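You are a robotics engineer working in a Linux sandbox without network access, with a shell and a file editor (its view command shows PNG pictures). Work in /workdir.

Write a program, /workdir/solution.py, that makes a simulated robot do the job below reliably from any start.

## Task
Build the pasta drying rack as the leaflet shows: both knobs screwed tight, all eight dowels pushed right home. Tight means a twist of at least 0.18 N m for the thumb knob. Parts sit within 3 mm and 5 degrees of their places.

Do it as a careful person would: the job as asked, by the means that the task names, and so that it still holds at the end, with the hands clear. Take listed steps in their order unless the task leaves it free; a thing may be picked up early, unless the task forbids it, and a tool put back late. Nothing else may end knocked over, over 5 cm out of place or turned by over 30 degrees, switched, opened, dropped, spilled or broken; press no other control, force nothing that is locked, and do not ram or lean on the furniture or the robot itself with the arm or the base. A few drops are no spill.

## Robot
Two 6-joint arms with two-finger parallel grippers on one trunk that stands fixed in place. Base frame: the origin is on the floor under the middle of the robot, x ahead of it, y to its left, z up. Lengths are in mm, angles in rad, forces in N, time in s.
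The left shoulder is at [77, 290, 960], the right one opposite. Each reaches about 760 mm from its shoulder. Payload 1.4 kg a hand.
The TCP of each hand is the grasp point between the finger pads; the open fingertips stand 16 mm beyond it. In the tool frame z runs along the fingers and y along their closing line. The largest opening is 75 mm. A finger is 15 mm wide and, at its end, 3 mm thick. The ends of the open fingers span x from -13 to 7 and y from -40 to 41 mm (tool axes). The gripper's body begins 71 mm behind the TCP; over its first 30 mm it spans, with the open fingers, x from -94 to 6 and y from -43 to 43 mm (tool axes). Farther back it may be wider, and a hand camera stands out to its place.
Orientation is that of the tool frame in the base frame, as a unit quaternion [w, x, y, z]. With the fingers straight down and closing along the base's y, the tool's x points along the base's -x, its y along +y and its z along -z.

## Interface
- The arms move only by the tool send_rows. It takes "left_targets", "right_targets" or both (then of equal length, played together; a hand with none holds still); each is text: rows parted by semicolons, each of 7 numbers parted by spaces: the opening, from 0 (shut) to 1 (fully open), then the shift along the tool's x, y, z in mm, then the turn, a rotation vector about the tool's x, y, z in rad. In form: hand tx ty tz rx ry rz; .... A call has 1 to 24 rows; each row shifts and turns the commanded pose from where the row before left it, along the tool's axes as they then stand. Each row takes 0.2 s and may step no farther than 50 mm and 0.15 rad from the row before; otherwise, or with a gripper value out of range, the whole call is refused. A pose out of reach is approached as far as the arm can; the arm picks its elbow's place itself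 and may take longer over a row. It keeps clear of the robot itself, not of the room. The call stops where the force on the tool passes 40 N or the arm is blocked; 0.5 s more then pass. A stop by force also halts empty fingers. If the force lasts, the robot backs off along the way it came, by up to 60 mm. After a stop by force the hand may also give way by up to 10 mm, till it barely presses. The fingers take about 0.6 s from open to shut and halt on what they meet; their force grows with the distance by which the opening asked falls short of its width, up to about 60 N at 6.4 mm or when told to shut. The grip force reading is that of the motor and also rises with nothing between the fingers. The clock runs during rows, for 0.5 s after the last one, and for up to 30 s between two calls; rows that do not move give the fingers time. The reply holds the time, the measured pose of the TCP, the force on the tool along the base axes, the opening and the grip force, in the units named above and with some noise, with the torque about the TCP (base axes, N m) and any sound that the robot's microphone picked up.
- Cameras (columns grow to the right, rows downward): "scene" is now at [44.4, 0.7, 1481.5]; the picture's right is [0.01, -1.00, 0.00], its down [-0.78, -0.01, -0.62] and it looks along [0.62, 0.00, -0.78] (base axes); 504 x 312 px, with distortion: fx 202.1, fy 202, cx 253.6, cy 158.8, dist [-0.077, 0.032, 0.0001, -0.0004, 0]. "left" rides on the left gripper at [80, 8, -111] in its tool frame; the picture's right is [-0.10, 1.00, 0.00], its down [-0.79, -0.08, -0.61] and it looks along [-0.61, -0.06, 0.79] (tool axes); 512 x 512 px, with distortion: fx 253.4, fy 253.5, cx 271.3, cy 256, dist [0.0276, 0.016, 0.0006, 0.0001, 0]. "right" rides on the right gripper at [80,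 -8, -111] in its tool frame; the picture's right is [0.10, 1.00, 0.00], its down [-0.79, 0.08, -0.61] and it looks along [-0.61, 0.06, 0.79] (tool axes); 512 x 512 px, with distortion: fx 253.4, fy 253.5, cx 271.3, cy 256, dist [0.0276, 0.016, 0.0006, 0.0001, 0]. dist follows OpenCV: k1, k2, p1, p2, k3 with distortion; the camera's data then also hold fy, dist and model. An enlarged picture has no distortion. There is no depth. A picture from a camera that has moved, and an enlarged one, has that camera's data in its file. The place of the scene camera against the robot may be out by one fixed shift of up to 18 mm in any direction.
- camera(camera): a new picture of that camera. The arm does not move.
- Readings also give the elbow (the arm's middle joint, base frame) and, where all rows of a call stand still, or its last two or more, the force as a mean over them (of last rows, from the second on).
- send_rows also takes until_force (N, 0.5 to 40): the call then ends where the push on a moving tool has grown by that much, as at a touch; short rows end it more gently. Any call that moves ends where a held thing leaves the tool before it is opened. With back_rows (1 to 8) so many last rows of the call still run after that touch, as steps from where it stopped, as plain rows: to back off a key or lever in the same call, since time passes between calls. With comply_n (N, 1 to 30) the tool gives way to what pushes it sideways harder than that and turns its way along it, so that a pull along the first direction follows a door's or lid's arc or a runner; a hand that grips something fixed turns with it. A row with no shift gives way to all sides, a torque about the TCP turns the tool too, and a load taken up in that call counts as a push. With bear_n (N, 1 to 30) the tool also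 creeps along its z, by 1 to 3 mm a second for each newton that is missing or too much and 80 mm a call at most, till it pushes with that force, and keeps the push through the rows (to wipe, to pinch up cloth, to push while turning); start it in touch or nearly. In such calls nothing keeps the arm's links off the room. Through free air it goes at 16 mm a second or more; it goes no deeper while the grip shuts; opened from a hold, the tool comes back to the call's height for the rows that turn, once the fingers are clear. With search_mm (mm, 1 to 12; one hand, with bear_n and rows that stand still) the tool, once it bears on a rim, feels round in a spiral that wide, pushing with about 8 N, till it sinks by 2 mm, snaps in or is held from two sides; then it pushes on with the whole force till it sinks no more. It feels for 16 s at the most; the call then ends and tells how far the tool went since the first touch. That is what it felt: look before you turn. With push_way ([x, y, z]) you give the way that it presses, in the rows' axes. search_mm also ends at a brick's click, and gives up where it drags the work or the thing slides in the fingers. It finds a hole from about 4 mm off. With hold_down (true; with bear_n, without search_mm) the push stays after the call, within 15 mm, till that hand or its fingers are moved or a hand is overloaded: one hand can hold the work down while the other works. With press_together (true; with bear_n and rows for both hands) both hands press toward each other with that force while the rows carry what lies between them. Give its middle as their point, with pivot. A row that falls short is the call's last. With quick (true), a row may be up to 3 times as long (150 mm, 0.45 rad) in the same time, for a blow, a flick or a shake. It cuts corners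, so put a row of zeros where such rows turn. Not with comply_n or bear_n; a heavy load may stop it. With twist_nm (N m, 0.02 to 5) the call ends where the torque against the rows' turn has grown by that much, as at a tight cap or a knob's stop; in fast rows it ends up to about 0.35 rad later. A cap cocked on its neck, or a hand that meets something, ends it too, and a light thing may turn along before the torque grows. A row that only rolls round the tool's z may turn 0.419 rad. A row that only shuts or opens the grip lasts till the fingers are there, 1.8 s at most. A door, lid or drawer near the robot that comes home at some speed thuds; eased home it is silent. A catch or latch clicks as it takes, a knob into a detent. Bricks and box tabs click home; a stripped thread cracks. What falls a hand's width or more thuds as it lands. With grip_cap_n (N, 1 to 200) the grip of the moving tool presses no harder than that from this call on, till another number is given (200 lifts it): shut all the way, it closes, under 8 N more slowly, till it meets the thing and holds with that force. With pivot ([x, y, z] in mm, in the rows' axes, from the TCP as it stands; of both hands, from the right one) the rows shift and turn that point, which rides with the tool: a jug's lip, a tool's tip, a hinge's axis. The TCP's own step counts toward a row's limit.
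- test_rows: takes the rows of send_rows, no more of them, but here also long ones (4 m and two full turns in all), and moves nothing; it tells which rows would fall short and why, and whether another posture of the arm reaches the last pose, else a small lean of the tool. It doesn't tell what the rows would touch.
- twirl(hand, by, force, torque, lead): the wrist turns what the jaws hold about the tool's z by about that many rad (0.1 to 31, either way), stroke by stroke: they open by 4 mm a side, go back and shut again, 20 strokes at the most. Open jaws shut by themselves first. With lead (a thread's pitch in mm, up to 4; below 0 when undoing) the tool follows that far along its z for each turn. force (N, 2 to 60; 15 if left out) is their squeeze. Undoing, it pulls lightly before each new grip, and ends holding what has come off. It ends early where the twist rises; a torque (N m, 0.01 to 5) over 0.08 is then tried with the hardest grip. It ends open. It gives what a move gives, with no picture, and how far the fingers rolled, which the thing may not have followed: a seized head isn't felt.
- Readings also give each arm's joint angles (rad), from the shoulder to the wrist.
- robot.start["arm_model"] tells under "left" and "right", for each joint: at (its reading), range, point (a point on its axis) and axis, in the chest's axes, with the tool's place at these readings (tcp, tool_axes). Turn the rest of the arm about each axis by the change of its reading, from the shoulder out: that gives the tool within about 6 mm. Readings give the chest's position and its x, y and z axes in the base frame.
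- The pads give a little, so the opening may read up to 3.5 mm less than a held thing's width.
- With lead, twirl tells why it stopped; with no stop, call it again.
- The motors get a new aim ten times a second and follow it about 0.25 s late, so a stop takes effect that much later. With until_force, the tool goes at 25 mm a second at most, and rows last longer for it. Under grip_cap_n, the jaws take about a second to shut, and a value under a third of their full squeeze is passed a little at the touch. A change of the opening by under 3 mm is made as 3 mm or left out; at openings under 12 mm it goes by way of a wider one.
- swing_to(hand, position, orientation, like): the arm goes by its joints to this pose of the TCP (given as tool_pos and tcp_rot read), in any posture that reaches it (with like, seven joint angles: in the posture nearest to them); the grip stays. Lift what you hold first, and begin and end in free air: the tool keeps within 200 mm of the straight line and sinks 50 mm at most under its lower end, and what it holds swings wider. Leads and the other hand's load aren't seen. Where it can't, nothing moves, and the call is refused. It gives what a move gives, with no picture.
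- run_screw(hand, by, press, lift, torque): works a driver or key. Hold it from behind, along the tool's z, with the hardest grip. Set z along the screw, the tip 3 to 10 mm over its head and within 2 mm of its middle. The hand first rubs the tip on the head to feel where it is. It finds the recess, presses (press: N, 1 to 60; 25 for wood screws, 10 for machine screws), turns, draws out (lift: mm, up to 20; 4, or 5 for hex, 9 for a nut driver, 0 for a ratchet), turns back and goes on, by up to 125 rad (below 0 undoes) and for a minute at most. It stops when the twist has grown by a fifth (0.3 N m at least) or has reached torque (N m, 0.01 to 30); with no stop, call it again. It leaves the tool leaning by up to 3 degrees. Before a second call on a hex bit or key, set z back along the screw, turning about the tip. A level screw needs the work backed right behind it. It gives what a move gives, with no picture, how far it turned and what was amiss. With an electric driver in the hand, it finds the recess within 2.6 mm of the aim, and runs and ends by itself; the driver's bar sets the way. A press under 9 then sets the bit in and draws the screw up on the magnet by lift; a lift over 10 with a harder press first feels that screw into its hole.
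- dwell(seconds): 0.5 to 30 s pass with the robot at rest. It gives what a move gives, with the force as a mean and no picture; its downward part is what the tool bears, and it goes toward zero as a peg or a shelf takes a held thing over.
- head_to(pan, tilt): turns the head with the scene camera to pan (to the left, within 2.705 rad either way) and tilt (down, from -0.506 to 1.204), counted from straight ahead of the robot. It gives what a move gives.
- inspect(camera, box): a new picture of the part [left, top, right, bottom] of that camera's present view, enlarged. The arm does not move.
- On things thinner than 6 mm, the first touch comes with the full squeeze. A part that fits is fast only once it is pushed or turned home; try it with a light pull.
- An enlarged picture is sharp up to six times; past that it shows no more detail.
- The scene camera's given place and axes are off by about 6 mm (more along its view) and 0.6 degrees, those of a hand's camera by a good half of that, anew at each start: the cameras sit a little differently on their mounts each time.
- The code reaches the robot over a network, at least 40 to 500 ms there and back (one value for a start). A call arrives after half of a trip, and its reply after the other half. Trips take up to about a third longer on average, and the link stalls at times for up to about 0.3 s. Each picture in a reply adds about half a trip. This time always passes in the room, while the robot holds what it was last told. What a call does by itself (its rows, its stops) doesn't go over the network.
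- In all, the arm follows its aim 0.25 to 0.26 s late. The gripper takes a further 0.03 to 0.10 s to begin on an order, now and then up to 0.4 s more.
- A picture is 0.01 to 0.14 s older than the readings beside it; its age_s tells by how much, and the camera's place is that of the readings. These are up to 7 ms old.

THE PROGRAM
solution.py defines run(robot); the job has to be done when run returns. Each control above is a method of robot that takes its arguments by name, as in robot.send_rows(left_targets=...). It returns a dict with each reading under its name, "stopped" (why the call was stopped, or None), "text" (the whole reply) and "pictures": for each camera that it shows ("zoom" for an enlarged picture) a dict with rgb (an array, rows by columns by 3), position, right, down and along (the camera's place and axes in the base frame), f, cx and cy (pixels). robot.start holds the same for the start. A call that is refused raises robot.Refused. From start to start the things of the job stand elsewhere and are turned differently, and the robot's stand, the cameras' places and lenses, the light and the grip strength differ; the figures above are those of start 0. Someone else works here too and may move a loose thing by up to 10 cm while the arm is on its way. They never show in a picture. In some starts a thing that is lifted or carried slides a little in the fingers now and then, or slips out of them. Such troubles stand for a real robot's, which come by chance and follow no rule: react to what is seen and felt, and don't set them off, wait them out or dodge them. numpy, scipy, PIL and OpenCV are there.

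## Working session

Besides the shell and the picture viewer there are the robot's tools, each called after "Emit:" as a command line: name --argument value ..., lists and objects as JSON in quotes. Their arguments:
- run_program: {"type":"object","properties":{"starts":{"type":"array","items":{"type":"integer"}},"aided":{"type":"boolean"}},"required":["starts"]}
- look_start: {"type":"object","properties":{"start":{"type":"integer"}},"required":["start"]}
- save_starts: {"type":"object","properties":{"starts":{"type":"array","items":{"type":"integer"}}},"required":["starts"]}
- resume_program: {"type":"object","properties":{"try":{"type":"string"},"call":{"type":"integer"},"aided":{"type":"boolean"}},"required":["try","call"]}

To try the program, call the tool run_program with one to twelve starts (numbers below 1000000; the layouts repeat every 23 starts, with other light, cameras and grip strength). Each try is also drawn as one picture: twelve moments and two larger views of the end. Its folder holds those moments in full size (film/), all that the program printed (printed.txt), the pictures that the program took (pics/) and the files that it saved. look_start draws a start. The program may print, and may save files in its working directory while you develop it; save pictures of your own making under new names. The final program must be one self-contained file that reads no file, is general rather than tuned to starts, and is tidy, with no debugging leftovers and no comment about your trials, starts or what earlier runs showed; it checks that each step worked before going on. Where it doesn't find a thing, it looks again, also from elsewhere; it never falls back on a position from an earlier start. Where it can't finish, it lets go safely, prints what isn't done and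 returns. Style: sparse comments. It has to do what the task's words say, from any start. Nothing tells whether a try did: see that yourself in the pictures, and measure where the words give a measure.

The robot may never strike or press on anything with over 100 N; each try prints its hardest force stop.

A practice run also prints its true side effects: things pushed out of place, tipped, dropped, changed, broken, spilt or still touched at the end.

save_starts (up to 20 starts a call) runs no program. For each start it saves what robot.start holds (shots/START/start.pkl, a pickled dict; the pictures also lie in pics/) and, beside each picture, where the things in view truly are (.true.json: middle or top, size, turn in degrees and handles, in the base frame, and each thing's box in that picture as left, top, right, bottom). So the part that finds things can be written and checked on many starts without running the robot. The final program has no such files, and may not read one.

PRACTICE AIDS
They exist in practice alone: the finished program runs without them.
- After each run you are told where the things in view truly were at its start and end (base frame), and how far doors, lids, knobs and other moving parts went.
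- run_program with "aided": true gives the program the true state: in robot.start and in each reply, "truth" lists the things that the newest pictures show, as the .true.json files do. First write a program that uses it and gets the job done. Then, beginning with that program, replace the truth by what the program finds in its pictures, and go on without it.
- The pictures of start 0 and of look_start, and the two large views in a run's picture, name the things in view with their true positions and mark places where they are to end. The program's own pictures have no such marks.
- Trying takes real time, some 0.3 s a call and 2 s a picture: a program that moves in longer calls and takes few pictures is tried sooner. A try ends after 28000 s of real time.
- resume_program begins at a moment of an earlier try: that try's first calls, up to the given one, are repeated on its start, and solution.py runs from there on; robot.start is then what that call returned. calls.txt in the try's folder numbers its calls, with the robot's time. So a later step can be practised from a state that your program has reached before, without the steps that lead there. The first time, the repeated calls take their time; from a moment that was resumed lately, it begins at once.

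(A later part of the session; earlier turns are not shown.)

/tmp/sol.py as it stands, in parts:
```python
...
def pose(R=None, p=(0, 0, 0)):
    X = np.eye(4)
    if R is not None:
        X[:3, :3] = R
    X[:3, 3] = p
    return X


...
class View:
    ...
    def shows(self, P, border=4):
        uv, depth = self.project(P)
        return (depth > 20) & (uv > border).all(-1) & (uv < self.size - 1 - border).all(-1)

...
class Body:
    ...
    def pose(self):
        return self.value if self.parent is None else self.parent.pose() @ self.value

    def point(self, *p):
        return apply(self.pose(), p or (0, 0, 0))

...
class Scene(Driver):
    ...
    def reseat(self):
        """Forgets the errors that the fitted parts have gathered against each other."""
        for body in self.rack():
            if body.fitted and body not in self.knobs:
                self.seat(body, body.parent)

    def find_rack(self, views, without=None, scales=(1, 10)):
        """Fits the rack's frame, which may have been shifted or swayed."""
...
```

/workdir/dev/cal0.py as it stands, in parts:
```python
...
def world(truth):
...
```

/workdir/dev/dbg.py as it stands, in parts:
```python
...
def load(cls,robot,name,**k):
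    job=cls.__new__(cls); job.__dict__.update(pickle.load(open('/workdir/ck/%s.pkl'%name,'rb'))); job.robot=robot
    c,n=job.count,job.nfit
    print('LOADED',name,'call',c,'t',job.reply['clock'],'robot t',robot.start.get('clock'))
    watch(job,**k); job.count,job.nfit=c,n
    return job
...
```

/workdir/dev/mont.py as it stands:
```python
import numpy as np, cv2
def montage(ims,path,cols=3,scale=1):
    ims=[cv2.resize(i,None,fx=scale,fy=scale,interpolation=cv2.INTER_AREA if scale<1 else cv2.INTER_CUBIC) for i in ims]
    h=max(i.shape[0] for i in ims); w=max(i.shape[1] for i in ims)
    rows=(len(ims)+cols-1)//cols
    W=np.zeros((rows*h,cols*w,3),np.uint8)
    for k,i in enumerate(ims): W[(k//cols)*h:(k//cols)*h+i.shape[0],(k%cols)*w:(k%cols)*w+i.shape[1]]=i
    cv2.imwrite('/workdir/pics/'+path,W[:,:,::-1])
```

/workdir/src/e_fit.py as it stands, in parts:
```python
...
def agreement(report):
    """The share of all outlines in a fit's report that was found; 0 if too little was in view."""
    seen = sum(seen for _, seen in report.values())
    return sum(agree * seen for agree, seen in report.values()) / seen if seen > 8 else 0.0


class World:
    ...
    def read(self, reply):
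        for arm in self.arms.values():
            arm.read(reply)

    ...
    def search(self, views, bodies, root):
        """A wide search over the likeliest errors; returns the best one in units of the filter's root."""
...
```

Emit:
run_program --starts '[0,10,14,16,17,18,19,20,21,22]' --aided true

```text
start 0: the program ran to its end; ended at 1386 s after 1231 calls; force stops 0; side effects: none; picture: runs/046_start0/film.png
truly, at the start (base frame, mm): pasta rack foot middle [495.0, 1.0, 762.0], turned -88.0 degrees; pasta rack post middle [683.0, -113.0, 864.0], turned -90.0 degrees; pasta rack post middle [683.0, -193.0, 864.0], turned -90.0 degrees; pasta rack beam middle [471.0, 155.0, 767.0], turned 78.0 degrees; drying dowel middle [464.0, 315.0, 766.0], turned -179.0 degrees; drying dowel middle [504.0, 315.0, 766.0], turned -179.0 degrees; drying dowel middle [544.0, 316.0, 766.0], turned -179.0 degrees; drying dowel middle [584.0, 316.0, 766.0], turned -179.0 degrees; drying dowel middle [469.0, -285.0, 766.0], turned -180.0 degrees; drying dowel middle [509.0, -285.0, 766.0], turned -180.0 degrees; drying dowel middle [549.0, -284.0, 766.0], turned -180.0 degrees; drying dowel middle [589.0, -284.0, 766.0], turned -180.0 degrees; thumb knob middle [621.0, -136.0, 760.0], turned -23.0 degrees; thumb knob middle [432.0, -150.0, 760.0], turned -31.0 degrees; blue work board middle [581.0, 16.0, 754.0], turned -90.0 degrees
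truly, at the end (base frame, mm): pasta rack foot middle [495.0, 5.0, 762.0], turned -90.0 degrees; pasta rack post middle [395.0, 6.0, 866.0], turned -92.0 degrees; pasta rack post middle [595.0, 5.0, 866.0], turned -92.0 degrees; pasta rack beam middle [494.0, 5.0, 957.0], turned 90.0 degrees; drying dowel middle [557.0, 82.0, 954.0], turned 178.0 degrees; drying dowel middle [514.0, 82.0, 955.0], turned 179.0 degrees; drying dowel middle [474.0, 82.0, 955.0], turned 174.0 degrees; drying dowel middle [431.0, 82.0, 955.0], turned 175.0 degrees; drying dowel middle [558.0, -73.0, 955.0], turned 6.0 degrees; drying dowel middle [473.0, -72.0, 955.0], turned 8.0 degrees; drying dowel middle [516.0, -73.0, 954.0], turned 6.0 degrees; drying dowel middle [589.0, -284.0, 766.0], turned -180.0 degrees; thumb knob middle [395.0, 6.0, 980.0], turned 169.0 degrees; thumb knob middle [595.0, 5.0, 980.0], turned -153.0 degrees
TROUBLE the dowel would not go home
TROUBLE no dowel lies where a hand can bring it to its place
TROUBLE no dowel lies where a hand can bring it to its place
TROUBLE no dowel lies where a hand can bring it to its place
TROUBLE no dowel lies where a hand can bring it to its place
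TROUBLE no dowel lies where a hand can bring it to its place
TROUBLE no dowel lies where a hand can bring it to its place
Traceback (most recent call last):

start 10: the program ran to its end; ended at 1508 s after 1096 calls; force stops 0; side effects: none; picture: runs/046_start10/film.png
truly, at the start (base frame, mm): pasta rack foot middle [558.0, -25.0, 762.0], turned -88.0 degrees; pasta rack post middle [642.0, -153.0, 864.0], turned -88.0 degrees; pasta rack post middle [644.0, -233.0, 864.0], turned -88.0 degrees; pasta rack beam middle [499.0, 114.0, 767.0], turned 93.0 degrees; drying dowel middle [414.0, 270.0, 766.0], turned -178.0 degrees; drying dowel middle [454.0, 272.0, 766.0], turned -178.0 degrees; drying dowel middle [494.0, 273.0, 766.0], turned -178.0 degrees; drying dowel middle [534.0, 274.0, 766.0], turned -178.0 degrees; drying dowel middle [432.0, -329.0, 766.0], turned -178.0 degrees; drying dowel middle [472.0, -328.0, 766.0], turned -178.0 degrees; drying dowel middle [512.0, -327.0, 766.0], turned -178.0 degrees; drying dowel middle [552.0, -326.0, 766.0], turned -178.0 degrees; thumb knob middle [553.0, -131.0, 760.0], turned 80.0 degrees; thumb knob middle [373.0, -111.0, 757.0], turned -97.0 degrees; blue work board middle [538.0, -26.0, 754.0], turned -88.0 degrees
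truly, at the end (base frame, mm): pasta rack foot middle [464.0, -11.0, 762.0], turned -92.0 degrees; pasta rack post middle [564.0, -14.0, 866.0], turned -93.0 degrees; pasta rack post middle [364.0, -9.0, 866.0], turned -93.0 degrees; pasta rack beam middle [465.0, -12.0, 957.0], turned 88.0 degrees; drying dowel middle [528.0, 64.0, 955.0], turned 178.0 degrees; drying dowel middle [490.0, 65.0, 955.0], turned 171.0 degrees; drying dowel middle [448.0, 66.0, 955.0], turned 90.0 degrees; drying dowel middle [405.0, 68.0, 955.0], turned 90.0 degrees; drying dowel middle [526.0, -91.0, 955.0], turned 4.0 degrees; drying dowel middle [482.0, -90.0, 955.0], turned 3.0 degrees; drying dowel middle [441.0, -88.0, 955.0], turned 8.0 degrees; drying dowel middle [399.0, -87.0, 955.0], turned 9.0 degrees; thumb knob middle [564.0, -14.0, 980.0], turned -59.0 degrees; thumb knob middle [364.0, -9.0, 980.0], turned 170.0 degrees
FINISHED call 1095 t 1497.1
FINISHED truth beam [465. -12. 957.] foot [[464.0, -11.0, 762.0]] knobs z [980.0, 980.0] dowels [(60.2, 78.2, -2.1), (22.2, 77.9, -2.1), (-19.8, 77.3, -2.1), (-62.8, 77.8, -2.1), (63.8, -76.7, -1.9), (19.8, -77.3, -1.9), (-21.2, -76.8, -1.9), (-63.2, -77.3, -1.9)]

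start 14: the program ran to its end; ended at 1510 s after 1112 calls; force stops 0; side effects: none; picture: runs/046_start14/film.png
truly, at the start (base frame, mm): pasta rack foot middle [516.0, -36.0, 762.0], turned -90.0 degrees; pasta rack post middle [596.0, -166.0, 864.0], turned -90.0 degrees; pasta rack post middle [596.0, -246.0, 864.0], turned -90.0 degrees; pasta rack beam middle [516.0, 119.0, 767.0], turned -90.0 degrees; drying dowel middle [381.0, 264.0, 766.0], turned -180.0 degrees; drying dowel middle [421.0, 264.0, 766.0], turned -180.0 degrees; drying dowel middle [461.0, 264.0, 766.0], turned -180.0 degrees; drying dowel middle [501.0, 264.0, 766.0], turned -180.0 degrees; drying dowel middle [381.0, -336.0, 766.0], turned -180.0 degrees; drying dowel middle [421.0, -336.0, 766.0], turned -180.0 degrees; drying dowel middle [461.0, -336.0, 766.0], turned -180.0 degrees; drying dowel middle [501.0, -336.0, 766.0], turned -180.0 degrees; thumb knob middle [486.0, -176.0, 760.0], turned -90.0 degrees; thumb knob middle [341.0, -147.0, 760.0], turned -151.0 degrees; checked towel middle [624.0, 520.0, 764.0], its own corners [[522.0, 606.0, 745.0], [599.0, 526.0, 741.0], [743.0, 528.0, 741.0], [658.0, 412.0, 742.0]], 16% lying open
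truly, at the end (base frame, mm): pasta rack foot middle [417.0, -9.0, 762.0], turned -91.0 degrees; pasta rack post middle [317.0, -8.0, 866.0], turned -3.0 degrees; pasta rack post middle [517.0, -11.0, 866.0], turned -92.0 degrees; pasta rack beam middle [417.0, -10.0, 957.0], turned -91.0 degrees; drying dowel middle [482.0, 66.0, 955.0], turned 173.0 degrees; drying dowel middle [437.0, 67.0, 955.0], turned 176.0 degrees; drying dowel middle [400.0, 67.0, 955.0], turned 91.0 degrees; drying dowel middle [356.0, 68.0, 955.0], turned 92.0 degrees; drying dowel middle [482.0, -88.0, 955.0], turned 88.0 degrees; drying dowel middle [438.0, -88.0, 955.0], turned 87.0 degrees; drying dowel middle [397.0, -87.0, 955.0], turned 23.0 degrees; drying dowel middle [353.0, -86.0, 955.0], turned 4.0 degrees; thumb knob middle [317.0, -8.0, 980.0], turned 157.0 degrees; thumb knob middle [517.0, -11.0, 980.0], turned -5.0 degrees; checked towel middle [624.0, 520.0, 764.0], its own corners [[522.0, 606.0, 745.0], [599.0, 526.0, 741.0], [743.0, 528.0, 741.0], [658.0, 412.0, 742.0]], 16% lying open; yellow t-shirt middle [610.0, -597.0, 772.0], its own corners (two of the hem, then the upper outer ends) [[615.0, -676.0, 741.0], [606.0, -604.0, 741.0], [709.0, -548.0, 741.0], [534.0, -652.0, 741.0]], the middle of its top edge [633.0, -513.0, 745.0], 20% lying open
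TROUBLE the post is not where it was
FINISHED call 1111 t 1498.5
FINISHED truth beam [417. -10. 957.] foot [[417.0, -9.0, 762.0]] knobs z [980.0, 980.0] dowels [(64.4, 76.5, -2.2), (19.4, 77.2, -2.2), (-17.6, 76.9, -2.3), (-61.6, 77.5, -2.3), (65.6, -77.5, -1.7), (21.6, -77.8, -1.7), (-19.4, -77.2, -1.8), (-63.4, -76.5, -1.8)]

start 16: the program ran to its end; ended at 1652 s after 1223 calls; force stops 0; side effects: none; picture: runs/046_start16/film.png
truly, at the start (base frame, mm): pasta rack foot middle [561.0, -14.0, 762.0], turned -90.0 degrees; pasta rack post middle [641.0, -143.0, 864.0], turned -90.0 degrees; pasta rack post middle [641.0, -223.0, 864.0], turned -90.0 degrees; pasta rack beam middle [450.0, 131.0, 767.0], turned 74.0 degrees; drying dowel middle [426.0, 286.0, 766.0], turned -180.0 degrees; drying dowel middle [466.0, 286.0, 766.0], turned -180.0 degrees; drying dowel middle [506.0, 286.0, 766.0], turned -180.0 degrees; drying dowel middle [546.0, 286.0, 766.0], turned -180.0 degrees; drying dowel middle [427.0, -314.0, 766.0], turned -180.0 degrees; drying dowel middle [467.0, -314.0, 766.0], turned -180.0 degrees; drying dowel middle [507.0, -314.0, 766.0], turned -180.0 degrees; drying dowel middle [547.0, -314.0, 766.0], turned -180.0 degrees; thumb knob middle [539.0, -116.0, 760.0], turned 31.0 degrees; thumb knob middle [400.0, -175.0, 760.0], turned -119.0 degrees; blue work board middle [541.0, -14.0, 754.0], turned -90.0 degrees
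truly, at the end (base frame, mm): pasta rack foot middle [467.0, -15.0, 762.0], turned -92.0 degrees; pasta rack post middle [567.0, -18.0, 866.0], turned -93.0 degrees; pasta rack post middle [367.0, -11.0, 866.0], turned -94.0 degrees; pasta rack beam middle [467.0, -15.0, 957.0], turned 88.0 degrees; drying dowel middle [531.0, 60.0, 955.0], turned 177.0 degrees; drying dowel middle [493.0, 61.0, 955.0], turned 171.0 degrees; drying dowel middle [447.0, 63.0, 955.0], turned 175.0 degrees; drying dowel middle [408.0, 64.0, 955.0], turned 90.0 degrees; drying dowel middle [526.0, -95.0, 955.0], turned 2.0 degrees; drying dowel middle [485.0, -93.0, 955.0], turned 3.0 degrees; drying dowel middle [446.0, -92.0, 955.0], turned 87.0 degrees; drying dowel middle [401.0, -91.0, 955.0], turned 4.0 degrees; thumb knob middle [367.0, -11.0, 980.0], turned -100.0 degrees; thumb knob middle [567.0, -18.0, 980.0], turned 118.0 degrees
TROUBLE the post is not where it was
TROUBLE the post is not where it was
TROUBLE the post is not where it was
FINISHED call 1222 t 1641.5
FINISHED truth beam [467. -15. 957.] foot [[467.0, -15.0, 762.0]] knobs z [980.0, 980.0] dowels [(60.6, 77.7, -2.2), (22.6, 77.1, -2.2), (-23.4, 77.0, -2.2), (-62.4, 76.3, -2.1), (62.5, -77.3, -1.9), (21.4, -77.1, -1.8), (-17.6, -77.9, -1.8), (-62.6, -78.8, -1.8)]

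start 17: the program ran to its end; ended at 1871 s after 1337 calls; force stops 0; side effects: none; picture: runs/046_start17/film.png
truly, at the start (base frame, mm): pasta rack foot middle [518.0, 87.0, 762.0], turned -103.0 degrees; pasta rack post middle [646.0, -51.0, 864.0], turned -91.0 degrees; pasta rack post middle [645.0, -131.0, 864.0], turned -91.0 degrees; pasta rack beam middle [569.0, 235.0, 767.0], turned -91.0 degrees; drying dowel middle [436.0, 382.0, 766.0], turned 179.0 degrees; drying dowel middle [476.0, 382.0, 766.0], turned 179.0 degrees; drying dowel middle [516.0, 381.0, 766.0], turned 179.0 degrees; drying dowel middle [556.0, 381.0, 766.0], turned 179.0 degrees; drying dowel middle [429.0, -218.0, 766.0], turned 179.0 degrees; drying dowel middle [469.0, -218.0, 766.0], turned 179.0 degrees; drying dowel middle [509.0, -219.0, 766.0], turned 179.0 degrees; drying dowel middle [549.0, -219.0, 766.0], turned 179.0 degrees; thumb knob middle [563.0, -88.0, 760.0], turned 27.0 degrees; thumb knob middle [410.0, -38.0, 760.0], turned -175.0 degrees
truly, at the end (base frame, mm): pasta rack foot middle [488.0, 82.0, 762.0], turned -92.0 degrees; pasta rack post middle [588.0, 78.0, 866.0], turned -93.0 degrees; pasta rack post middle [389.0, 86.0, 866.0], turned -4.0 degrees; pasta rack beam middle [489.0, 82.0, 957.0], turned -92.0 degrees; drying dowel middle [552.0, 158.0, 954.0], turned 177.0 degrees; drying dowel middle [510.0, 159.0, 954.0], turned 177.0 degrees; drying dowel middle [470.0, 160.0, 954.0], turned 173.0 degrees; drying dowel middle [428.0, 162.0, 954.0], turned 173.0 degrees; drying dowel middle [547.0, 3.0, 955.0], turned -2.0 degrees; drying dowel middle [506.0, 4.0, 955.0], turned 2.0 degrees; drying dowel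 middle [463.0, 5.0, 955.0], turned 2.0 degrees; drying dowel middle [423.0, 7.0, 955.0], turned 3.0 degrees; thumb knob middle [389.0, 86.0, 980.0], turned -73.0 degrees; thumb knob middle [588.0, 78.0, 980.0], turned 26.0 degrees; yellow t-shirt middle [660.0, -497.0, 772.0], its own corners (two of the hem, then the upper outer ends) [[665.0, -576.0, 741.0], [656.0, -504.0, 741.0], [759.0, -448.0, 741.0], [584.0, -552.0, 741.0]], the middle of its top edge [683.0, -413.0, 745.0], 20% lying open
TROUBLE the rack is not where it should be
FINISHED call 1336 t 1859.5
FINISHED truth beam [489.  82. 957.] foot [[488.0, 82.0, 762.0]] knobs z [980.0, 980.0] dowels [(60.2, 78.2, -2.9), (18.2, 77.7, -3.0), (-21.8, 77.3, -3.0), (-63.8, 77.7, -3.0), (60.8, -76.9, -2.0), (19.8, -77.3, -2.0), (-23.2, -77.9, -2.0), (-63.3, -77.3, -2.1)]

start 18: the program ran to its end; ended at 1447 s after 1200 calls; force stops 0; side effects: none; picture: runs/046_start18/film.png
truly, at the start (base frame, mm): pasta rack foot middle [533.0, 8.0, 762.0], turned -87.0 degrees; pasta rack post middle [592.0, -159.0, 864.0], turned -90.0 degrees; pasta rack beam middle [413.0, 148.0, 767.0], turned -87.0 degrees; drying dowel middle [375.0, 270.0, 766.0], turned -180.0 degrees; drying dowel middle [415.0, 270.0, 766.0], turned -180.0 degrees; drying dowel middle [455.0, 270.0, 766.0], turned -180.0 degrees; drying dowel middle [495.0, 271.0, 766.0], turned -180.0 degrees; drying dowel middle [378.0, -330.0, 766.0], turned -180.0 degrees; drying dowel middle [418.0, -330.0, 766.0], turned -180.0 degrees; drying dowel middle [458.0, -330.0, 766.0], turned -180.0 degrees; drying dowel middle [498.0, -329.0, 766.0], turned -180.0 degrees; thumb knob middle [524.0, -200.0, 760.0], turned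 -137.0 degrees; thumb knob middle [346.0, -157.0, 760.0], turned -175.0 degrees; blue work board middle [492.0, -29.0, 754.0], turned -90.0 degrees; checked towel middle [624.0, 520.0, 764.0], its own corners [[522.0, 606.0, 745.0], [599.0, 526.0, 741.0], [743.0, 528.0, 741.0], [658.0, 412.0, 742.0]], 16% lying open
truly, at the end (base frame, mm): pasta rack foot middle [456.0, -4.0, 762.0], turned -90.0 degrees; pasta rack post middle [556.0, -3.0, 866.0], turned -91.0 degrees; pasta rack post middle [356.0, -4.0, 866.0], turned -92.0 degrees; pasta rack beam middle [456.0, -4.0, 957.0], turned -90.0 degrees; drying dowel middle [516.0, 74.0, 955.0], turned -180.0 degrees; drying dowel middle [477.0, 73.0, 955.0], turned 175.0 degrees; drying dowel middle [433.0, 73.0, 955.0], turned 176.0 degrees; drying dowel middle [392.0, 73.0, 955.0], turned 93.0 degrees; drying dowel middle [518.0, -81.0, 954.0], turned 4.0 degrees; drying dowel middle [480.0, -81.0, 955.0], turned 72.0 degrees; drying dowel middle [438.0, -82.0, 955.0], turned 89.0 degrees; drying dowel middle [393.0, -82.0, 955.0], turned 5.0 degrees; thumb knob middle [356.0, -4.0, 980.0], turned 125.0 degrees; thumb knob middle [556.0, -3.0, 980.0], turned 82.0 degrees; yellow t-shirt middle [610.0, -597.0, 772.0], its own corners (two of the hem, then the upper outer ends) [[615.0, -676.0, 741.0], [606.0, -604.0, 741.0], [709.0, -548.0, 741.0], [534.0, -652.0, 741.0]], the middle of its top edge [633.0, -513.0, 745.0], 20% lying open; checked towel middle [624.0, 520.0, 764.0], its own corners [[522.0, 606.0, 745.0], [599.0, 526.0, 741.0], [743.0, 528.0, 741.0], [658.0, 412.0, 742.0]], 16% lying open
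FINISHED call 1199 t 1437.0
FINISHED truth beam [456.  -4. 957.] foot [[456.0, -4.0, 762.0]] knobs z [980.0, 980.0] dowels [(60.8, 77.4, -2.2), (21.8, 76.8, -2.2), (-22.2, 77.2, -2.1), (-63.2, 77.7, -2.1), (61.2, -77.7, -2.9), (23.2, -77.3, -1.9), (-18.8, -77.8, -1.8), (-63.8, -77.3, -1.8)]

start 19: the program ran to its end; ended at 1486 s after 1213 calls; force stops 0; side effects: none; picture: runs/046_start19/film.png
truly, at the start (base frame, mm): pasta rack foot middle [457.0, -40.0, 762.0], turned -116.0 degrees; pasta rack post middle [628.0, -173.0, 864.0], turned -92.0 degrees; pasta rack post middle [625.0, -253.0, 864.0], turned -92.0 degrees; pasta rack beam middle [494.0, 110.0, 767.0], turned 89.0 degrees; drying dowel middle [431.0, 265.0, 766.0], turned 178.0 degrees; drying dowel middle [471.0, 264.0, 766.0], turned 178.0 degrees; drying dowel middle [511.0, 262.0, 766.0], turned 178.0 degrees; drying dowel middle [551.0, 261.0, 766.0], turned 178.0 degrees; drying dowel middle [407.0, -334.0, 766.0], turned 178.0 degrees; drying dowel middle [447.0, -336.0, 766.0], turned 178.0 degrees; drying dowel middle [487.0, -337.0, 766.0], turned 178.0 degrees; drying dowel middle [527.0, -339.0, 766.0], turned 178.0 degrees; thumb knob middle [538.0, -187.0, 760.0], turned 178.0 degrees; thumb knob middle [369.0, -190.0, 760.0], turned -51.0 degrees; blue work board middle [534.0, -39.0, 754.0], turned -92.0 degrees
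truly, at the end (base frame, mm): pasta rack foot middle [442.0, -15.0, 762.0], turned -92.0 degrees; pasta rack post middle [342.0, -10.0, 866.0], turned -94.0 degrees; pasta rack post middle [542.0, -19.0, 866.0], turned -93.0 degrees; pasta rack beam middle [442.0, -15.0, 957.0], turned 88.0 degrees; drying dowel middle [506.0, 60.0, 954.0], turned 177.0 degrees; drying dowel middle [465.0, 62.0, 955.0], turned 173.0 degrees; drying dowel middle [423.0, 63.0, 954.0], turned 173.0 degrees; drying dowel middle [382.0, 65.0, 955.0], turned 85.0 degrees; drying dowel middle [504.0, -94.0, 955.0], turned 87.0 degrees; drying dowel middle [457.0, -93.0, 954.0], turned 1.0 degrees; drying dowel middle [420.0, -91.0, 955.0], turned 84.0 degrees; drying dowel middle [375.0, -90.0, 955.0], turned 3.0 degrees; thumb knob middle [342.0, -10.0, 980.0], turned 63.0 degrees; thumb knob middle [542.0, -19.0, 980.0], turned -156.0 degrees
TROUBLE the post is not where it was
FINISHED call 1212 t 1476.6
FINISHED truth beam [442. -15. 957.] foot [[442.0, -15.0, 762.0]] knobs z [980.0, 980.0] dowels [(61.1, 77.3, -3.2), (20.1, 77.8, -2.1), (-21.9, 77.2, -3.1), (-63.0, 77.7, -2.1), (64.9, -76.6, -1.9), (17.9, -77.4, -2.9), (-19.1, -76.8, -1.9), (-64.1, -77.5, -1.8)]

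start 20: the program ran to its end; ended at 1413 s after 1142 calls; force stops 0; side effects: none; picture: runs/046_start20/film.png
truly, at the start (base frame, mm): pasta rack foot middle [551.0, -2.0, 762.0], turned 76.0 degrees; pasta rack post middle [646.0, -155.0, 864.0], turned -89.0 degrees; pasta rack post middle [646.0, -235.0, 864.0], turned -89.0 degrees; pasta rack beam middle [563.0, 129.0, 767.0], turned -89.0 degrees; drying dowel middle [426.0, 273.0, 766.0], turned -179.0 degrees; drying dowel middle [466.0, 273.0, 766.0], turned -179.0 degrees; drying dowel middle [506.0, 274.0, 766.0], turned -179.0 degrees; drying dowel middle [546.0, 274.0, 766.0], turned -179.0 degrees; drying dowel middle [432.0, -327.0, 766.0], turned -179.0 degrees; drying dowel middle [472.0, -327.0, 766.0], turned -179.0 degrees; drying dowel middle [512.0, -326.0, 766.0], turned -179.0 degrees; drying dowel middle [552.0, -326.0, 766.0], turned -179.0 degrees; thumb knob middle [552.0, -148.0, 760.0], turned 2.0 degrees; thumb knob middle [407.0, -160.0, 760.0], turned 76.0 degrees; blue work board middle [544.0, -26.0, 754.0], turned -89.0 degrees
truly, at the end (base frame, mm): pasta rack foot middle [467.0, -2.0, 762.0], turned 88.0 degrees; pasta rack post middle [567.0, -6.0, 866.0], turned -94.0 degrees; pasta rack post middle [367.0, 2.0, 866.0], turned -94.0 degrees; pasta rack beam middle [466.0, -2.0, 957.0], turned -92.0 degrees; drying dowel middle [531.0, 74.0, 955.0], turned 177.0 degrees; drying dowel middle [491.0, 75.0, 955.0], turned 172.0 degrees; drying dowel middle [450.0, 76.0, 955.0], turned 90.0 degrees; drying dowel middle [406.0, 77.0, 955.0], turned 91.0 degrees; drying dowel middle [526.0, -81.0, 955.0], turned 3.0 degrees; drying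 dowel middle [484.0, -80.0, 954.0], turned 3.0 degrees; drying dowel middle [445.0, -79.0, 955.0], turned 76.0 degrees; drying dowel middle [401.0, -77.0, 955.0], turned 17.0 degrees; thumb knob middle [367.0, 2.0, 980.0], turned -132.0 degrees; thumb knob middle [567.0, -6.0, 980.0], turned -44.0 degrees
TROUBLE the dowel would not go home
FINISHED call 1141 t 1403.0
FINISHED truth beam [466.  -2. 957.] foot [[467.0, -2.0, 762.0]] knobs z [980.0, 980.0] dowels [(62.4, 78.2, -2.1), (22.4, 77.8, -2.1), (-18.6, 77.4, -2.1), (-62.7, 76.9, -2.0), (62.7, -76.9, -2.0), (20.6, -77.3, -2.9), (-18.4, -77.7, -1.9), (-62.4, -77.2, -1.9)]

start 21: the program ran to its end; ended at 231 s after 148 calls; force stops 0; side effects: none; picture: runs/046_start21/film.png
truly, at the start (base frame, mm): pasta rack foot middle [470.0, 22.0, 762.0], turned 94.0 degrees; pasta rack post middle [645.0, -98.0, 864.0], turned -88.0 degrees; pasta rack post middle [647.0, -177.0, 864.0], turned -88.0 degrees; pasta rack beam middle [463.0, 137.0, 767.0], turned 94.0 degrees; drying dowel middle [416.0, 325.0, 766.0], turned -178.0 degrees; drying dowel middle [456.0, 327.0, 766.0], turned -178.0 degrees; drying dowel middle [496.0, 328.0, 766.0], turned -178.0 degrees; drying dowel middle [536.0, 329.0, 766.0], turned -178.0 degrees; drying dowel middle [435.0, -274.0, 766.0], turned -178.0 degrees; drying dowel middle [475.0, -273.0, 766.0], turned -178.0 degrees; drying dowel middle [515.0, -272.0, 766.0], turned -178.0 degrees; drying dowel middle [555.0, -270.0, 766.0], turned -178.0 degrees; thumb knob middle [599.0, -140.0, 760.0], turned -137.0 degrees; thumb knob middle [432.0, -132.0, 760.0], turned 78.0 degrees; blue work board middle [541.0, 29.0, 754.0], turned -88.0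 degrees
truly, at the end (base frame, mm): pasta rack foot middle [461.0, 45.0, 762.0], turned 97.0 degrees; pasta rack post middle [560.0, 56.0, 866.0], turned -84.0 degrees; pasta rack post middle [590.0, -100.0, 775.0], turned -142.0 degrees; pasta rack beam middle [463.0, 137.0, 767.0], turned 94.0 degrees; drying dowel middle [416.0, 325.0, 766.0], turned -178.0 degrees; drying dowel middle [456.0, 327.0, 766.0], turned -178.0 degrees; drying dowel middle [496.0, 328.0, 766.0], turned -178.0 degrees; drying dowel middle [536.0, 329.0, 766.0], turned -178.0 degrees; drying dowel middle [435.0, -274.0, 766.0], turned -178.0 degrees; drying dowel middle [475.0, -273.0, 766.0], turned -178.0 degrees; drying dowel middle [515.0, -272.0, 766.0], turned -178.0 degrees; drying dowel middle [555.0, -270.0, 766.0], turned -178.0 degrees; thumb knob middle [599.0, -140.0, 760.0], turned -137.0 degrees; thumb knob middle [432.0, -132.0, 760.0], turned 78.0 degrees; yellow t-shirt middle [660.0, -547.0, 772.0], its own corners (two of the hem, then the upper outer ends) [[665.0, -626.0, 741.0], [656.0, -554.0, 741.0], [759.0, -498.0, 741.0], [584.0, -602.0, 741.0]], the middle of its top edge [683.0, -463.0, 745.0], 20% lying open
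  [50] STOPPED stopped in row 4 (right hand): the held thing left the tool; the commanded pose is now the measured one
TROUBLE the post slipped out of the fingers
TROUBLE no post lies where a hand can bring it to its place
TROUBLE no post lies where a hand can bring it to its place
TROUBLE no post lies where a hand can bring it to its place
TROUBLE no post lies where a hand can bring it to its place
TROUBLE no post lies where a hand can bring it to its place
TROUBLE no post lies where a hand can bring it to its place
Traceback (most recent call last):

start 22: the program ran to its end; ended at 1715 s after 1138 calls; force stops 0; side effects: none; picture: runs/046_start22/film.png
truly, at the start (base frame, mm): pasta rack foot middle [465.0, -41.0, 762.0], turned -89.0 degrees; pasta rack post middle [547.0, -169.0, 864.0], turned -89.0 degrees; pasta rack post middle [549.0, -249.0, 864.0], turned -89.0 degrees; pasta rack beam middle [421.0, 109.0, 767.0], turned 90.0 degrees; drying dowel middle [326.0, 257.0, 766.0], turned -179.0 degrees; drying dowel middle [366.0, 258.0, 766.0], turned -179.0 degrees; drying dowel middle [406.0, 258.0, 766.0], turned -179.0 degrees; drying dowel middle [446.0, 259.0, 766.0], turned -179.0 degrees; drying dowel middle [335.0, -343.0, 766.0], turned -179.0 degrees; drying dowel middle [375.0, -342.0, 766.0], turned -179.0 degrees; drying dowel middle [415.0, -341.0, 766.0], turned -179.0 degrees; drying dowel middle [455.0, -341.0, 766.0], turned -179.0 degrees; thumb knob middle [461.0, -149.0, 760.0], turned 89.0 degrees; thumb knob middle [367.0, -182.0, 760.0], turned -89.0 degrees; blue work board middle [445.0, -41.0, 754.0], turned -89.0 degrees
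truly, at the end (base frame, mm): pasta rack foot middle [407.0, -16.0, 762.0], turned -88.0 degrees; pasta rack post middle [307.0, -17.0, 866.0], turned 0.0 degrees; pasta rack post middle [507.0, -12.0, 866.0], turned -89.0 degrees; pasta rack beam middle [407.0, -13.0, 957.0], turned 92.0 degrees; drying dowel middle [469.0, 66.0, 953.0], turned 173.0 degrees; drying dowel middle [428.0, 65.0, 953.0], turned 93.0 degrees; drying dowel middle [384.0, 64.0, 953.0], turned 174.0 degrees; drying dowel middle [344.0, 63.0, 953.0], turned 93.0 degrees; drying dowel middle [474.0, -88.0, 956.0], turned 89.0 degrees; drying dowel middle [431.0, -90.0, 956.0], turned 88.0 degrees; drying dowel middle [390.0, -91.0, 956.0], turned 89.0 degrees; drying dowel middle [345.0, -92.0, 956.0], turned 4.0 degrees; thumb knob middle [307.0, -15.0, 981.0], turned -25.0 degrees; thumb knob middle [506.0, -10.0, 981.0], turned 156.0 degrees; yellow t-shirt middle [560.0, -597.0, 772.0], its own corners (two of the hem, then the upper outer ends) [[565.0, -676.0, 741.0], [556.0, -604.0, 741.0], [659.0, -548.0, 741.0], [484.0, -652.0, 741.0]], the middle of its top edge [583.0, -513.0, 745.0], 20% lying open; checked towel middle [574.0, 520.0, 764.0], its own corners [[472.0, 606.0, 745.0], [549.0, 526.0, 741.0], [693.0, 528.0, 741.0], [608.0, 412.0, 742.0]], 16% lying open
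FINISHED call 1137 t 1703.5
FINISHED truth beam [407. -13. 957.] foot [[407.0, -16.0, 762.0]] knobs z [981.0, 981.0] dowels [(64.3, 77.2, -2.8), (23.2, 77.4, -2.8), (-20.8, 77.7, -2.8), (-60.8, 77.8, -2.8), (64.8, -76.9, -2.2), (21.8, -77.6, -2.2), (-19.2, -77.5, -2.2), (-64.3, -77.2, -2.2)]
```

```bash
cd /workdir/dev; cat > lat.py <<'EOF'
from dbg import *
for run in sys.argv[1:]:
    d=glob.glob('/workdir/runs/%s'%run)[0]
    L=open(d+'/log.txt').read().split('\n')
    st=[(l.split()[1],int(re.search(r'call (\d+)',l)[1])) for l in L if l.startswith('STEP')]
    out={}
    for (a,_),(b,c) in zip(st,st[1:]):
        if a!='confirm': continue
        j=pickle.load(open(d+'/ck%d.pkl'%c,'rb'))
        fit=[x for x in j['dowels'] if x.fitted and (j['seats'][x][0,3],j['seats'][x][1,3]) not in out]
        for x in fit: out[j['seats'][x][0,3],j['seats'][x][1,3]]=x.value[:3,3]-j['seats'][x][:3,3]
    print(run,' '.join('%.1f/%.1f'%(v[0],v[2]) for v in out.values()))
    t=[l for l in L if 'FINISHED truth' in l]
    if t: print('   end        ',' '.join('%.1f/%.1f'%(p[0]-k[0],p[2]) for p,k in zip(eval(t[0].split('dowels ')[1]),out)))
EOF
python3 lat.py 046_start10 046_start14 046_start16 046_start17 046_start18 046_start19 046_start20 046_start22
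```

```text
046_start10 -0.7/-1.5 -0.5/-1.3 -0.0/-1.3 0.3/-2.2 -0.3/-1.4 -1.1/-1.3 -0.1/-1.9 -0.1/-1.6
   end         -2.8/-2.1 1.2/-2.1 1.2/-2.1 0.2/-2.1 0.8/-1.9 -1.2/-1.9 -0.2/-1.9 -0.2/-1.9
046_start14 -0.0/-1.0 -0.4/-1.5 0.1/-1.7 -0.0/-1.6 0.2/-3.6 0.5/-2.5 0.2/-1.9 0.2/-3.2
   end         1.4/-2.2 -1.6/-2.2 3.4/-2.3 1.4/-2.3 2.6/-1.7 0.6/-1.7 1.6/-1.8 -0.4/-1.8
046_start16 -0.2/-1.4 -0.7/-0.7 -0.3/-1.0 0.2/-2.4 -1.8/-1.1 0.1/-4.1 -0.1/-1.7 -0.4/-2.0
   end         -2.4/-2.2 1.6/-2.2 -2.4/-2.2 0.6/-2.1 -0.5/-1.9 0.4/-1.8 3.4/-1.8 0.4/-1.8
046_start17 -0.9/-1.3 -0.5/-1.2 -0.0/-2.1 -0.3/-2.2 -0.1/-2.0 -1.5/-1.4 0.2/-3.8 -0.1/-2.5
   end         -2.8/-2.9 -2.8/-3.0 -0.8/-3.0 -0.8/-3.0 -2.2/-2.0 -1.2/-2.0 -2.2/-2.0 -0.3/-2.1
046_start18 -0.8/-1.4 -0.3/-1.3 -0.8/-2.2 -0.6/-2.1 -2.1/-1.2 0.3/-3.2 -0.0/-2.0 -1.0/-0.7
   end         -2.2/-2.2 0.8/-2.2 -1.2/-2.1 -0.2/-2.1 -1.8/-2.9 2.2/-1.9 2.2/-1.8 -0.8/-1.8
046_start19 -1.2/-1.8 -1.1/-1.0 -0.9/-2.1 0.1/-2.3 -1.0/-0.6 -0.2/-2.1 0.2/-2.1 -0.6/-2.9
   end         -1.9/-3.2 -0.9/-2.1 -0.9/-3.1 0.0/-2.1 1.9/-1.9 -3.1/-2.9 1.9/-1.9 -1.1/-1.8
046_start20 -0.7/-1.8 1.0/-4.0 -0.5/-0.8 0.0/-2.2 0.6/-4.2 -0.0/-4.0 0.1/-2.1 0.0/-1.8
   end         -0.6/-2.1 1.4/-2.1 2.4/-2.1 0.3/-2.0 -0.3/-2.0 -0.4/-2.9 2.6/-1.9 0.6/-1.9
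046_start22 0.0/-1.1 0.0/-1.7 -0.1/-2.3 -0.3/-1.2 0.2/-3.4 0.6/-2.5 -0.0/-2.0 -0.5/-2.5
   end         1.3/-2.8 2.2/-2.8 0.2/-2.8 2.2/-2.8 1.8/-2.2 0.8/-2.2 1.8/-2.2 -1.3/-2.2
```

View /workdir/runs/046_start22/film.png

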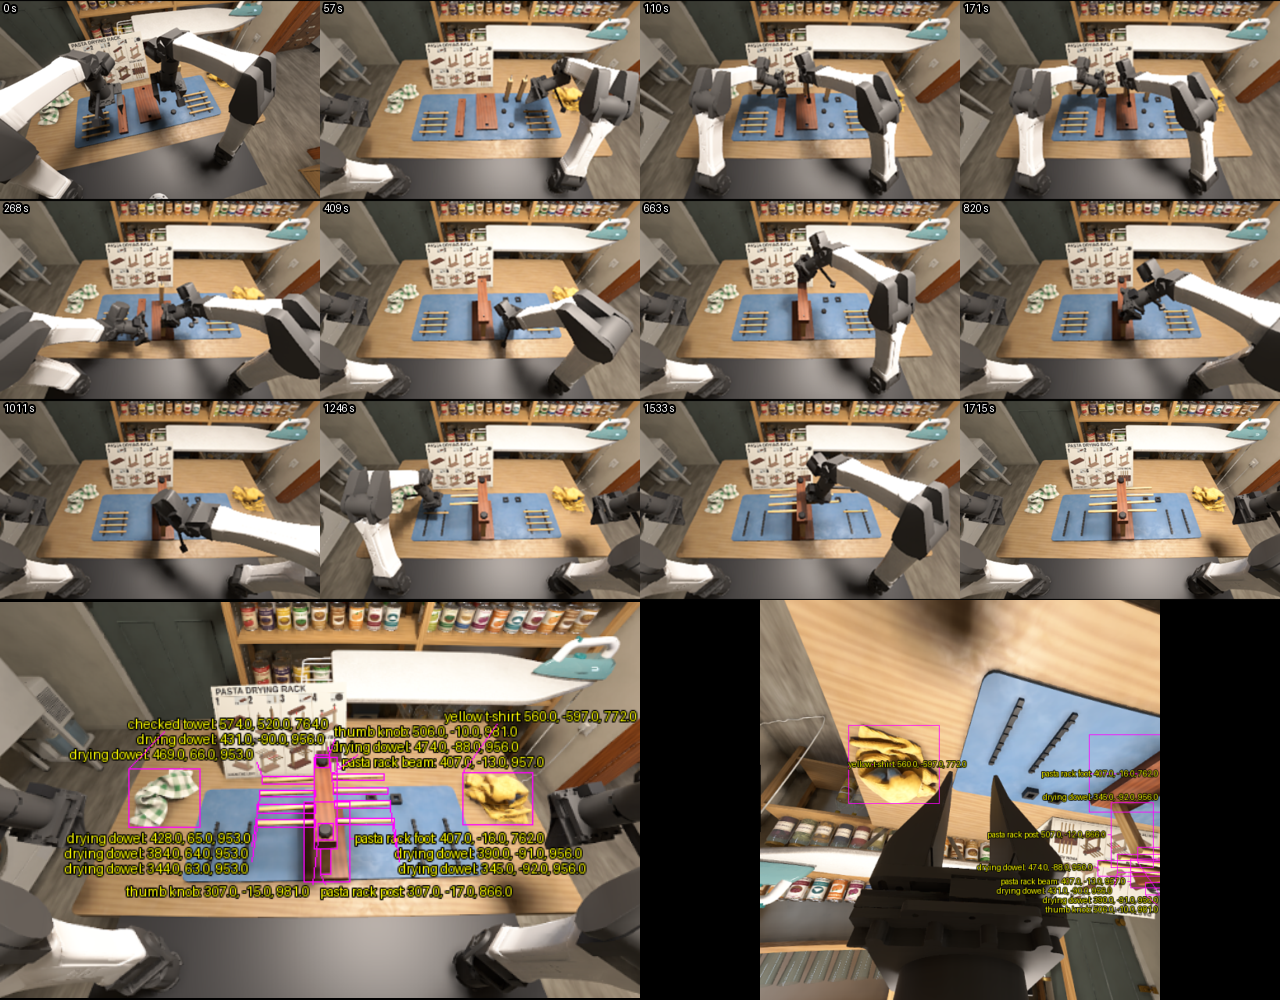

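```bash
cd /workdir; ls runs/046_start16/pics | wc -l; ls runs/046_start16/pics | tail -8; tail -8 runs/046_start16/calls.txt | cut -c1-200; cat runs/046_start16/pics/$(ls runs/046_start16/pics | grep json | grep -v true | tail -2 | head -1); grep "plan.*dowel" runs/046_start16/log.txt runs/046_start14/log.txt; grep -c . runs/046_start16/calls.txt; du -sh runs; df -h /workdir | tail -1
```

```text
776
995_zoom.json
995_zoom.png
996_zoom.json
996_zoom.png
997_zoom.json
997_zoom.png
998_zoom.json
998_zoom.png
1216 1635.2 s inspect
1217 1635.6 s inspect
1218 1640.6 s send_rows
1219 1641.5 s swing_to
1220 1641.8 s inspect
1221 1642.1 s inspect
1222 1642.5 s inspect
1223 1651.9 s camera
{"position": [482.9, -242.1, 1045.8], "right": [-0.8229, -0.0944, -0.5603], "down": [-0.4942, 0.6053, 0.624], "along": [0.2802, 0.7904, -0.5448], "f": 357.0, "cx": 231.9, "cy": 322.9, "age_s": 0.033}runs/046_start16/log.txt:   plan left dowel [427.25 284.47 767.12] 17 0 10 0.15
runs/046_start16/log.txt:   plan left dowel [466.95 283.44 767.1 ] 18 0 10 0.15
runs/046_start16/log.txt:   plan left dowel [507.23 282.88 767.22] 19 0 9 0.14
runs/046_start16/log.txt:   plan left dowel [547.05 282.12 766.85] 19 0 8 0.14
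runs/046_start16/log.txt:   plan right dowel [ 421.45 -318.6   766.83] 17 0 4 0.15
runs/046_start16/log.txt:   plan right dowel [ 461.29 -321.5   766.5 ] 18 0 5 0.15
runs/046_start16/log.txt:   plan right dowel [ 501.52 -319.51  766.21] 18 0 6 0.15
runs/046_start16/log.txt:   plan right dowel [ 541.7  -322.35  766.12] 19 0 6 0.14
runs/046_start14/log.txt:   plan left dowel [378.59 266.23 765.87] 17 0 9 0.17
runs/046_start14/log.txt:   plan left dowel [418.11 266.13 766.47] 17 0 8 0.16
runs/046_start14/log.txt:   plan left dowel [458.29 266.25 766.04] 18 0 8 0.16
runs/046_start14/log.txt:   plan left dowel [498.24 266.49 765.93] 19 0 8 0.15
runs/046_start14/log.txt:   plan right dowel [ 382.35 -339.7   765.78] 17 0 5 0.17
runs/046_start14/log.txt:   plan right dowel [ 422.46 -339.04  765.51] 17 0 6 0.16
runs/046_start14/log.txt:   plan right dowel [ 462.52 -336.09  765.5 ] 18 0 6 0.16
runs/046_start14/log.txt:   plan right dowel [ 502.84 -338.51  765.31] 19 0 6 0.15
1223
6.5G	runs
/dev/vda        252G  7.9G   74G  10% /
```

```bash
cd /workdir/dev; cat > lat2.py <<'EOF'
from dbg import *
import json
from PIL import Image
def pic(f):
    p=json.load(open(f[:-3]+'json')); p['rgb']=np.array(Image.open(f).convert('RGB')); return p
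def loadck(d,c):
    job=Job.__new__(Job); job.__dict__.update(pickle.load(open(d+'/ck%d.pkl'%c,'rb'))); return job
if __name__=='__main__':
  for run in sys.argv[1:]:
    d=glob.glob('/workdir/runs/%s'%run)[0]
    L=open(d+'/log.txt').read().split('\n')
    st=[(l.split()[1],int(re.search(r'call (\d+)',l)[1])) for l in L if l.startswith('STEP')]
    T={int(l.split()[0]):float(l.split()[1]) for l in open(d+'/calls.txt')}
    calls=[l.split() for l in open(d+'/calls.txt')]
    pc=[int(c[0]) for c in calls if c[3] in('inspect','camera')]
    files=sorted(glob.glob(d+'/pics/*.png'),key=lambda f:int(os.path.basename(f).split('_')[0]))
    files=[f for f in files if not os.path.basename(f).startswith('000')]
    print(len(pc),len(files),os.path.basename(files[-1]))
    for (a,c0),(b,c1) in zip(st,st[1:]+[('',99999)]):
        if a not in('set_dowel','confirm','look_over'): continue
        job=loadck(d,c0); D=[x for x in job.dowels if x.fitted]
        if not D: continue
        D.sort(key=lambda x:(job.seats[x][1,3]<0,-job.seats[x][0,3]))
        job.world.occluders=lambda cam,without=None,w=job.world:[(b.pose(),pl,-.25) for b in w.bodies if b.known for pl in b.shape.solids]
        print(a,c0)
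        for c,f in zip(pc,files):
            if not c0<c<=c1: continue
            p=pic(f)
            if p['position'][2]<1400: continue
            v=[View(p,job.world.head)]
            if not v[0].shows(job.beam.point()[None]).any(): continue
            job.reseat(); r=job.find_rack(v,scales=(1,10,40))
            rep=job.world.fit(v,D)
            print('  ',c,T[c],'%.2f'%agreement(r),' '.join(('%5.1f'%(x.value[0,3]-job.seats[x][0,3]) if rep.get(x,(0,0))[0]>.7 and rep[x][1]>20 else '    .') for x in D))
EOF
python3 lat2.py 046_start16
```

```text
385 385 1287_scene.png
confirm 717
   719 1085.4 0.86     .
set_dowel 719
   729 1101.7 0.97     .
   731 1103.5 0.97     .
   741 1112.8 0.96     .
   755 1126.3 0.91     .
   765 1135.5 0.86     .
confirm 770
   772 1142.3 0.85     .     .
set_dowel 772
   782 1159.2 0.98     .     .
   784 1161.2 0.98     .     .
   794 1170.8 0.97     .     .
   811 1186.9 0.87     .     .
   832 1207.0 0.84     .     .
   842 1216.5 0.85     .     .
confirm 847
   849 1223.2 0.91     .     .     .
set_dowel 849
   858 1238.8 0.97     .     .     .
   860 1241.1 0.95     .     .     .
   871 1251.5 0.95     .     .     .
   885 1264.8 0.90     .     .     .
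   904 1282.9 0.89     .     .     .
   915 1293.3 0.83     .     .     .
confirm 920
   922 1299.9 0.92     .     .     .  -0.2
set_dowel 922
   934 1323.9 0.96     .     .     .     .
   936 1325.8 0.95     .     .     .     .
   946 1335.1 0.96     .     .     .     .
   961 1348.9 0.91     .     .     .     .
   972 1358.8 0.76     .     .     .     .
confirm 977
   979 1365.3 0.83     .     .     .     .     .
set_dowel 979
   990 1388.0 0.98     .     .     .     .     .
   992 1390.1 0.98     .     .     .     .     .
   1002 1399.3 0.97     .     .     .     .     .
   1016 1412.5 0.86     .     .     .     .     .
   1026 1422.0 0.87     .     .     .     .     .
confirm 1031
   1033 1428.5 0.86     .     .     .     .     .  -1.6
set_dowel 1033
   1045 1453.2 0.98     .     .     .     .     .     .
   1047 1455.2 0.98     .     .     .     .     .     .
   1058 1465.3 0.94     .     .     .     .     .     .
   1073 1479.2 0.92     .     .     .     .     .     .
   1094 1499.1 0.90     .     .     .     .     .     .
   1104 1508.4 0.88     .     .     .     .     .     .
confirm 1109
   1111 1515.1 0.91     .     .     .     .     .     .  -0.7
set_dowel 1111
   1123 1540.8 0.99     .     .     .     .     .     .     .
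   1125 1542.9 0.97     .     .     .     .     .     .     .
   1136 1553.2 0.92     .     .     .     .     .     .     .
   1150 1566.7 0.89     .     .     .     .     .     .     .
   1169 1584.5 0.89     .     .     .     .     .     .     .
   1180 1595.0 0.85     .     .     .     .     .     .     .
confirm 1185
   1187 1601.9 0.90     .     .     .     .     .     .     .  -0.3
   1190 1605.3 0.90     .     .     .     .     .     .     .  -0.4
   1196 1612.4 0.86     .     .     .     .     .     .     .  -0.4
   1203 1619.2 0.85     .     .     .     .     .     .     .  -0.5
   1210 1628.9 0.87     .     .     .     .     .     .     .  -0.6
   1217 1635.6 0.86     .     .     .     .     .     .     .  -0.8
look_over 1217
   1220 1641.8 0.97  -1.9   0.6  -1.8   0.5  -1.1  -1.3   1.5  -0.8
   1221 1642.1 0.98  -1.9   1.6  -1.8   1.0  -1.7  -1.4   0.3  -1.1
   1222 1642.5 0.98  -1.9  -0.1  -2.5  -0.5  -1.2  -1.5   1.4  -1.0
   1223 1651.9 0.92     .     .     .     .     .     .     .     .
```

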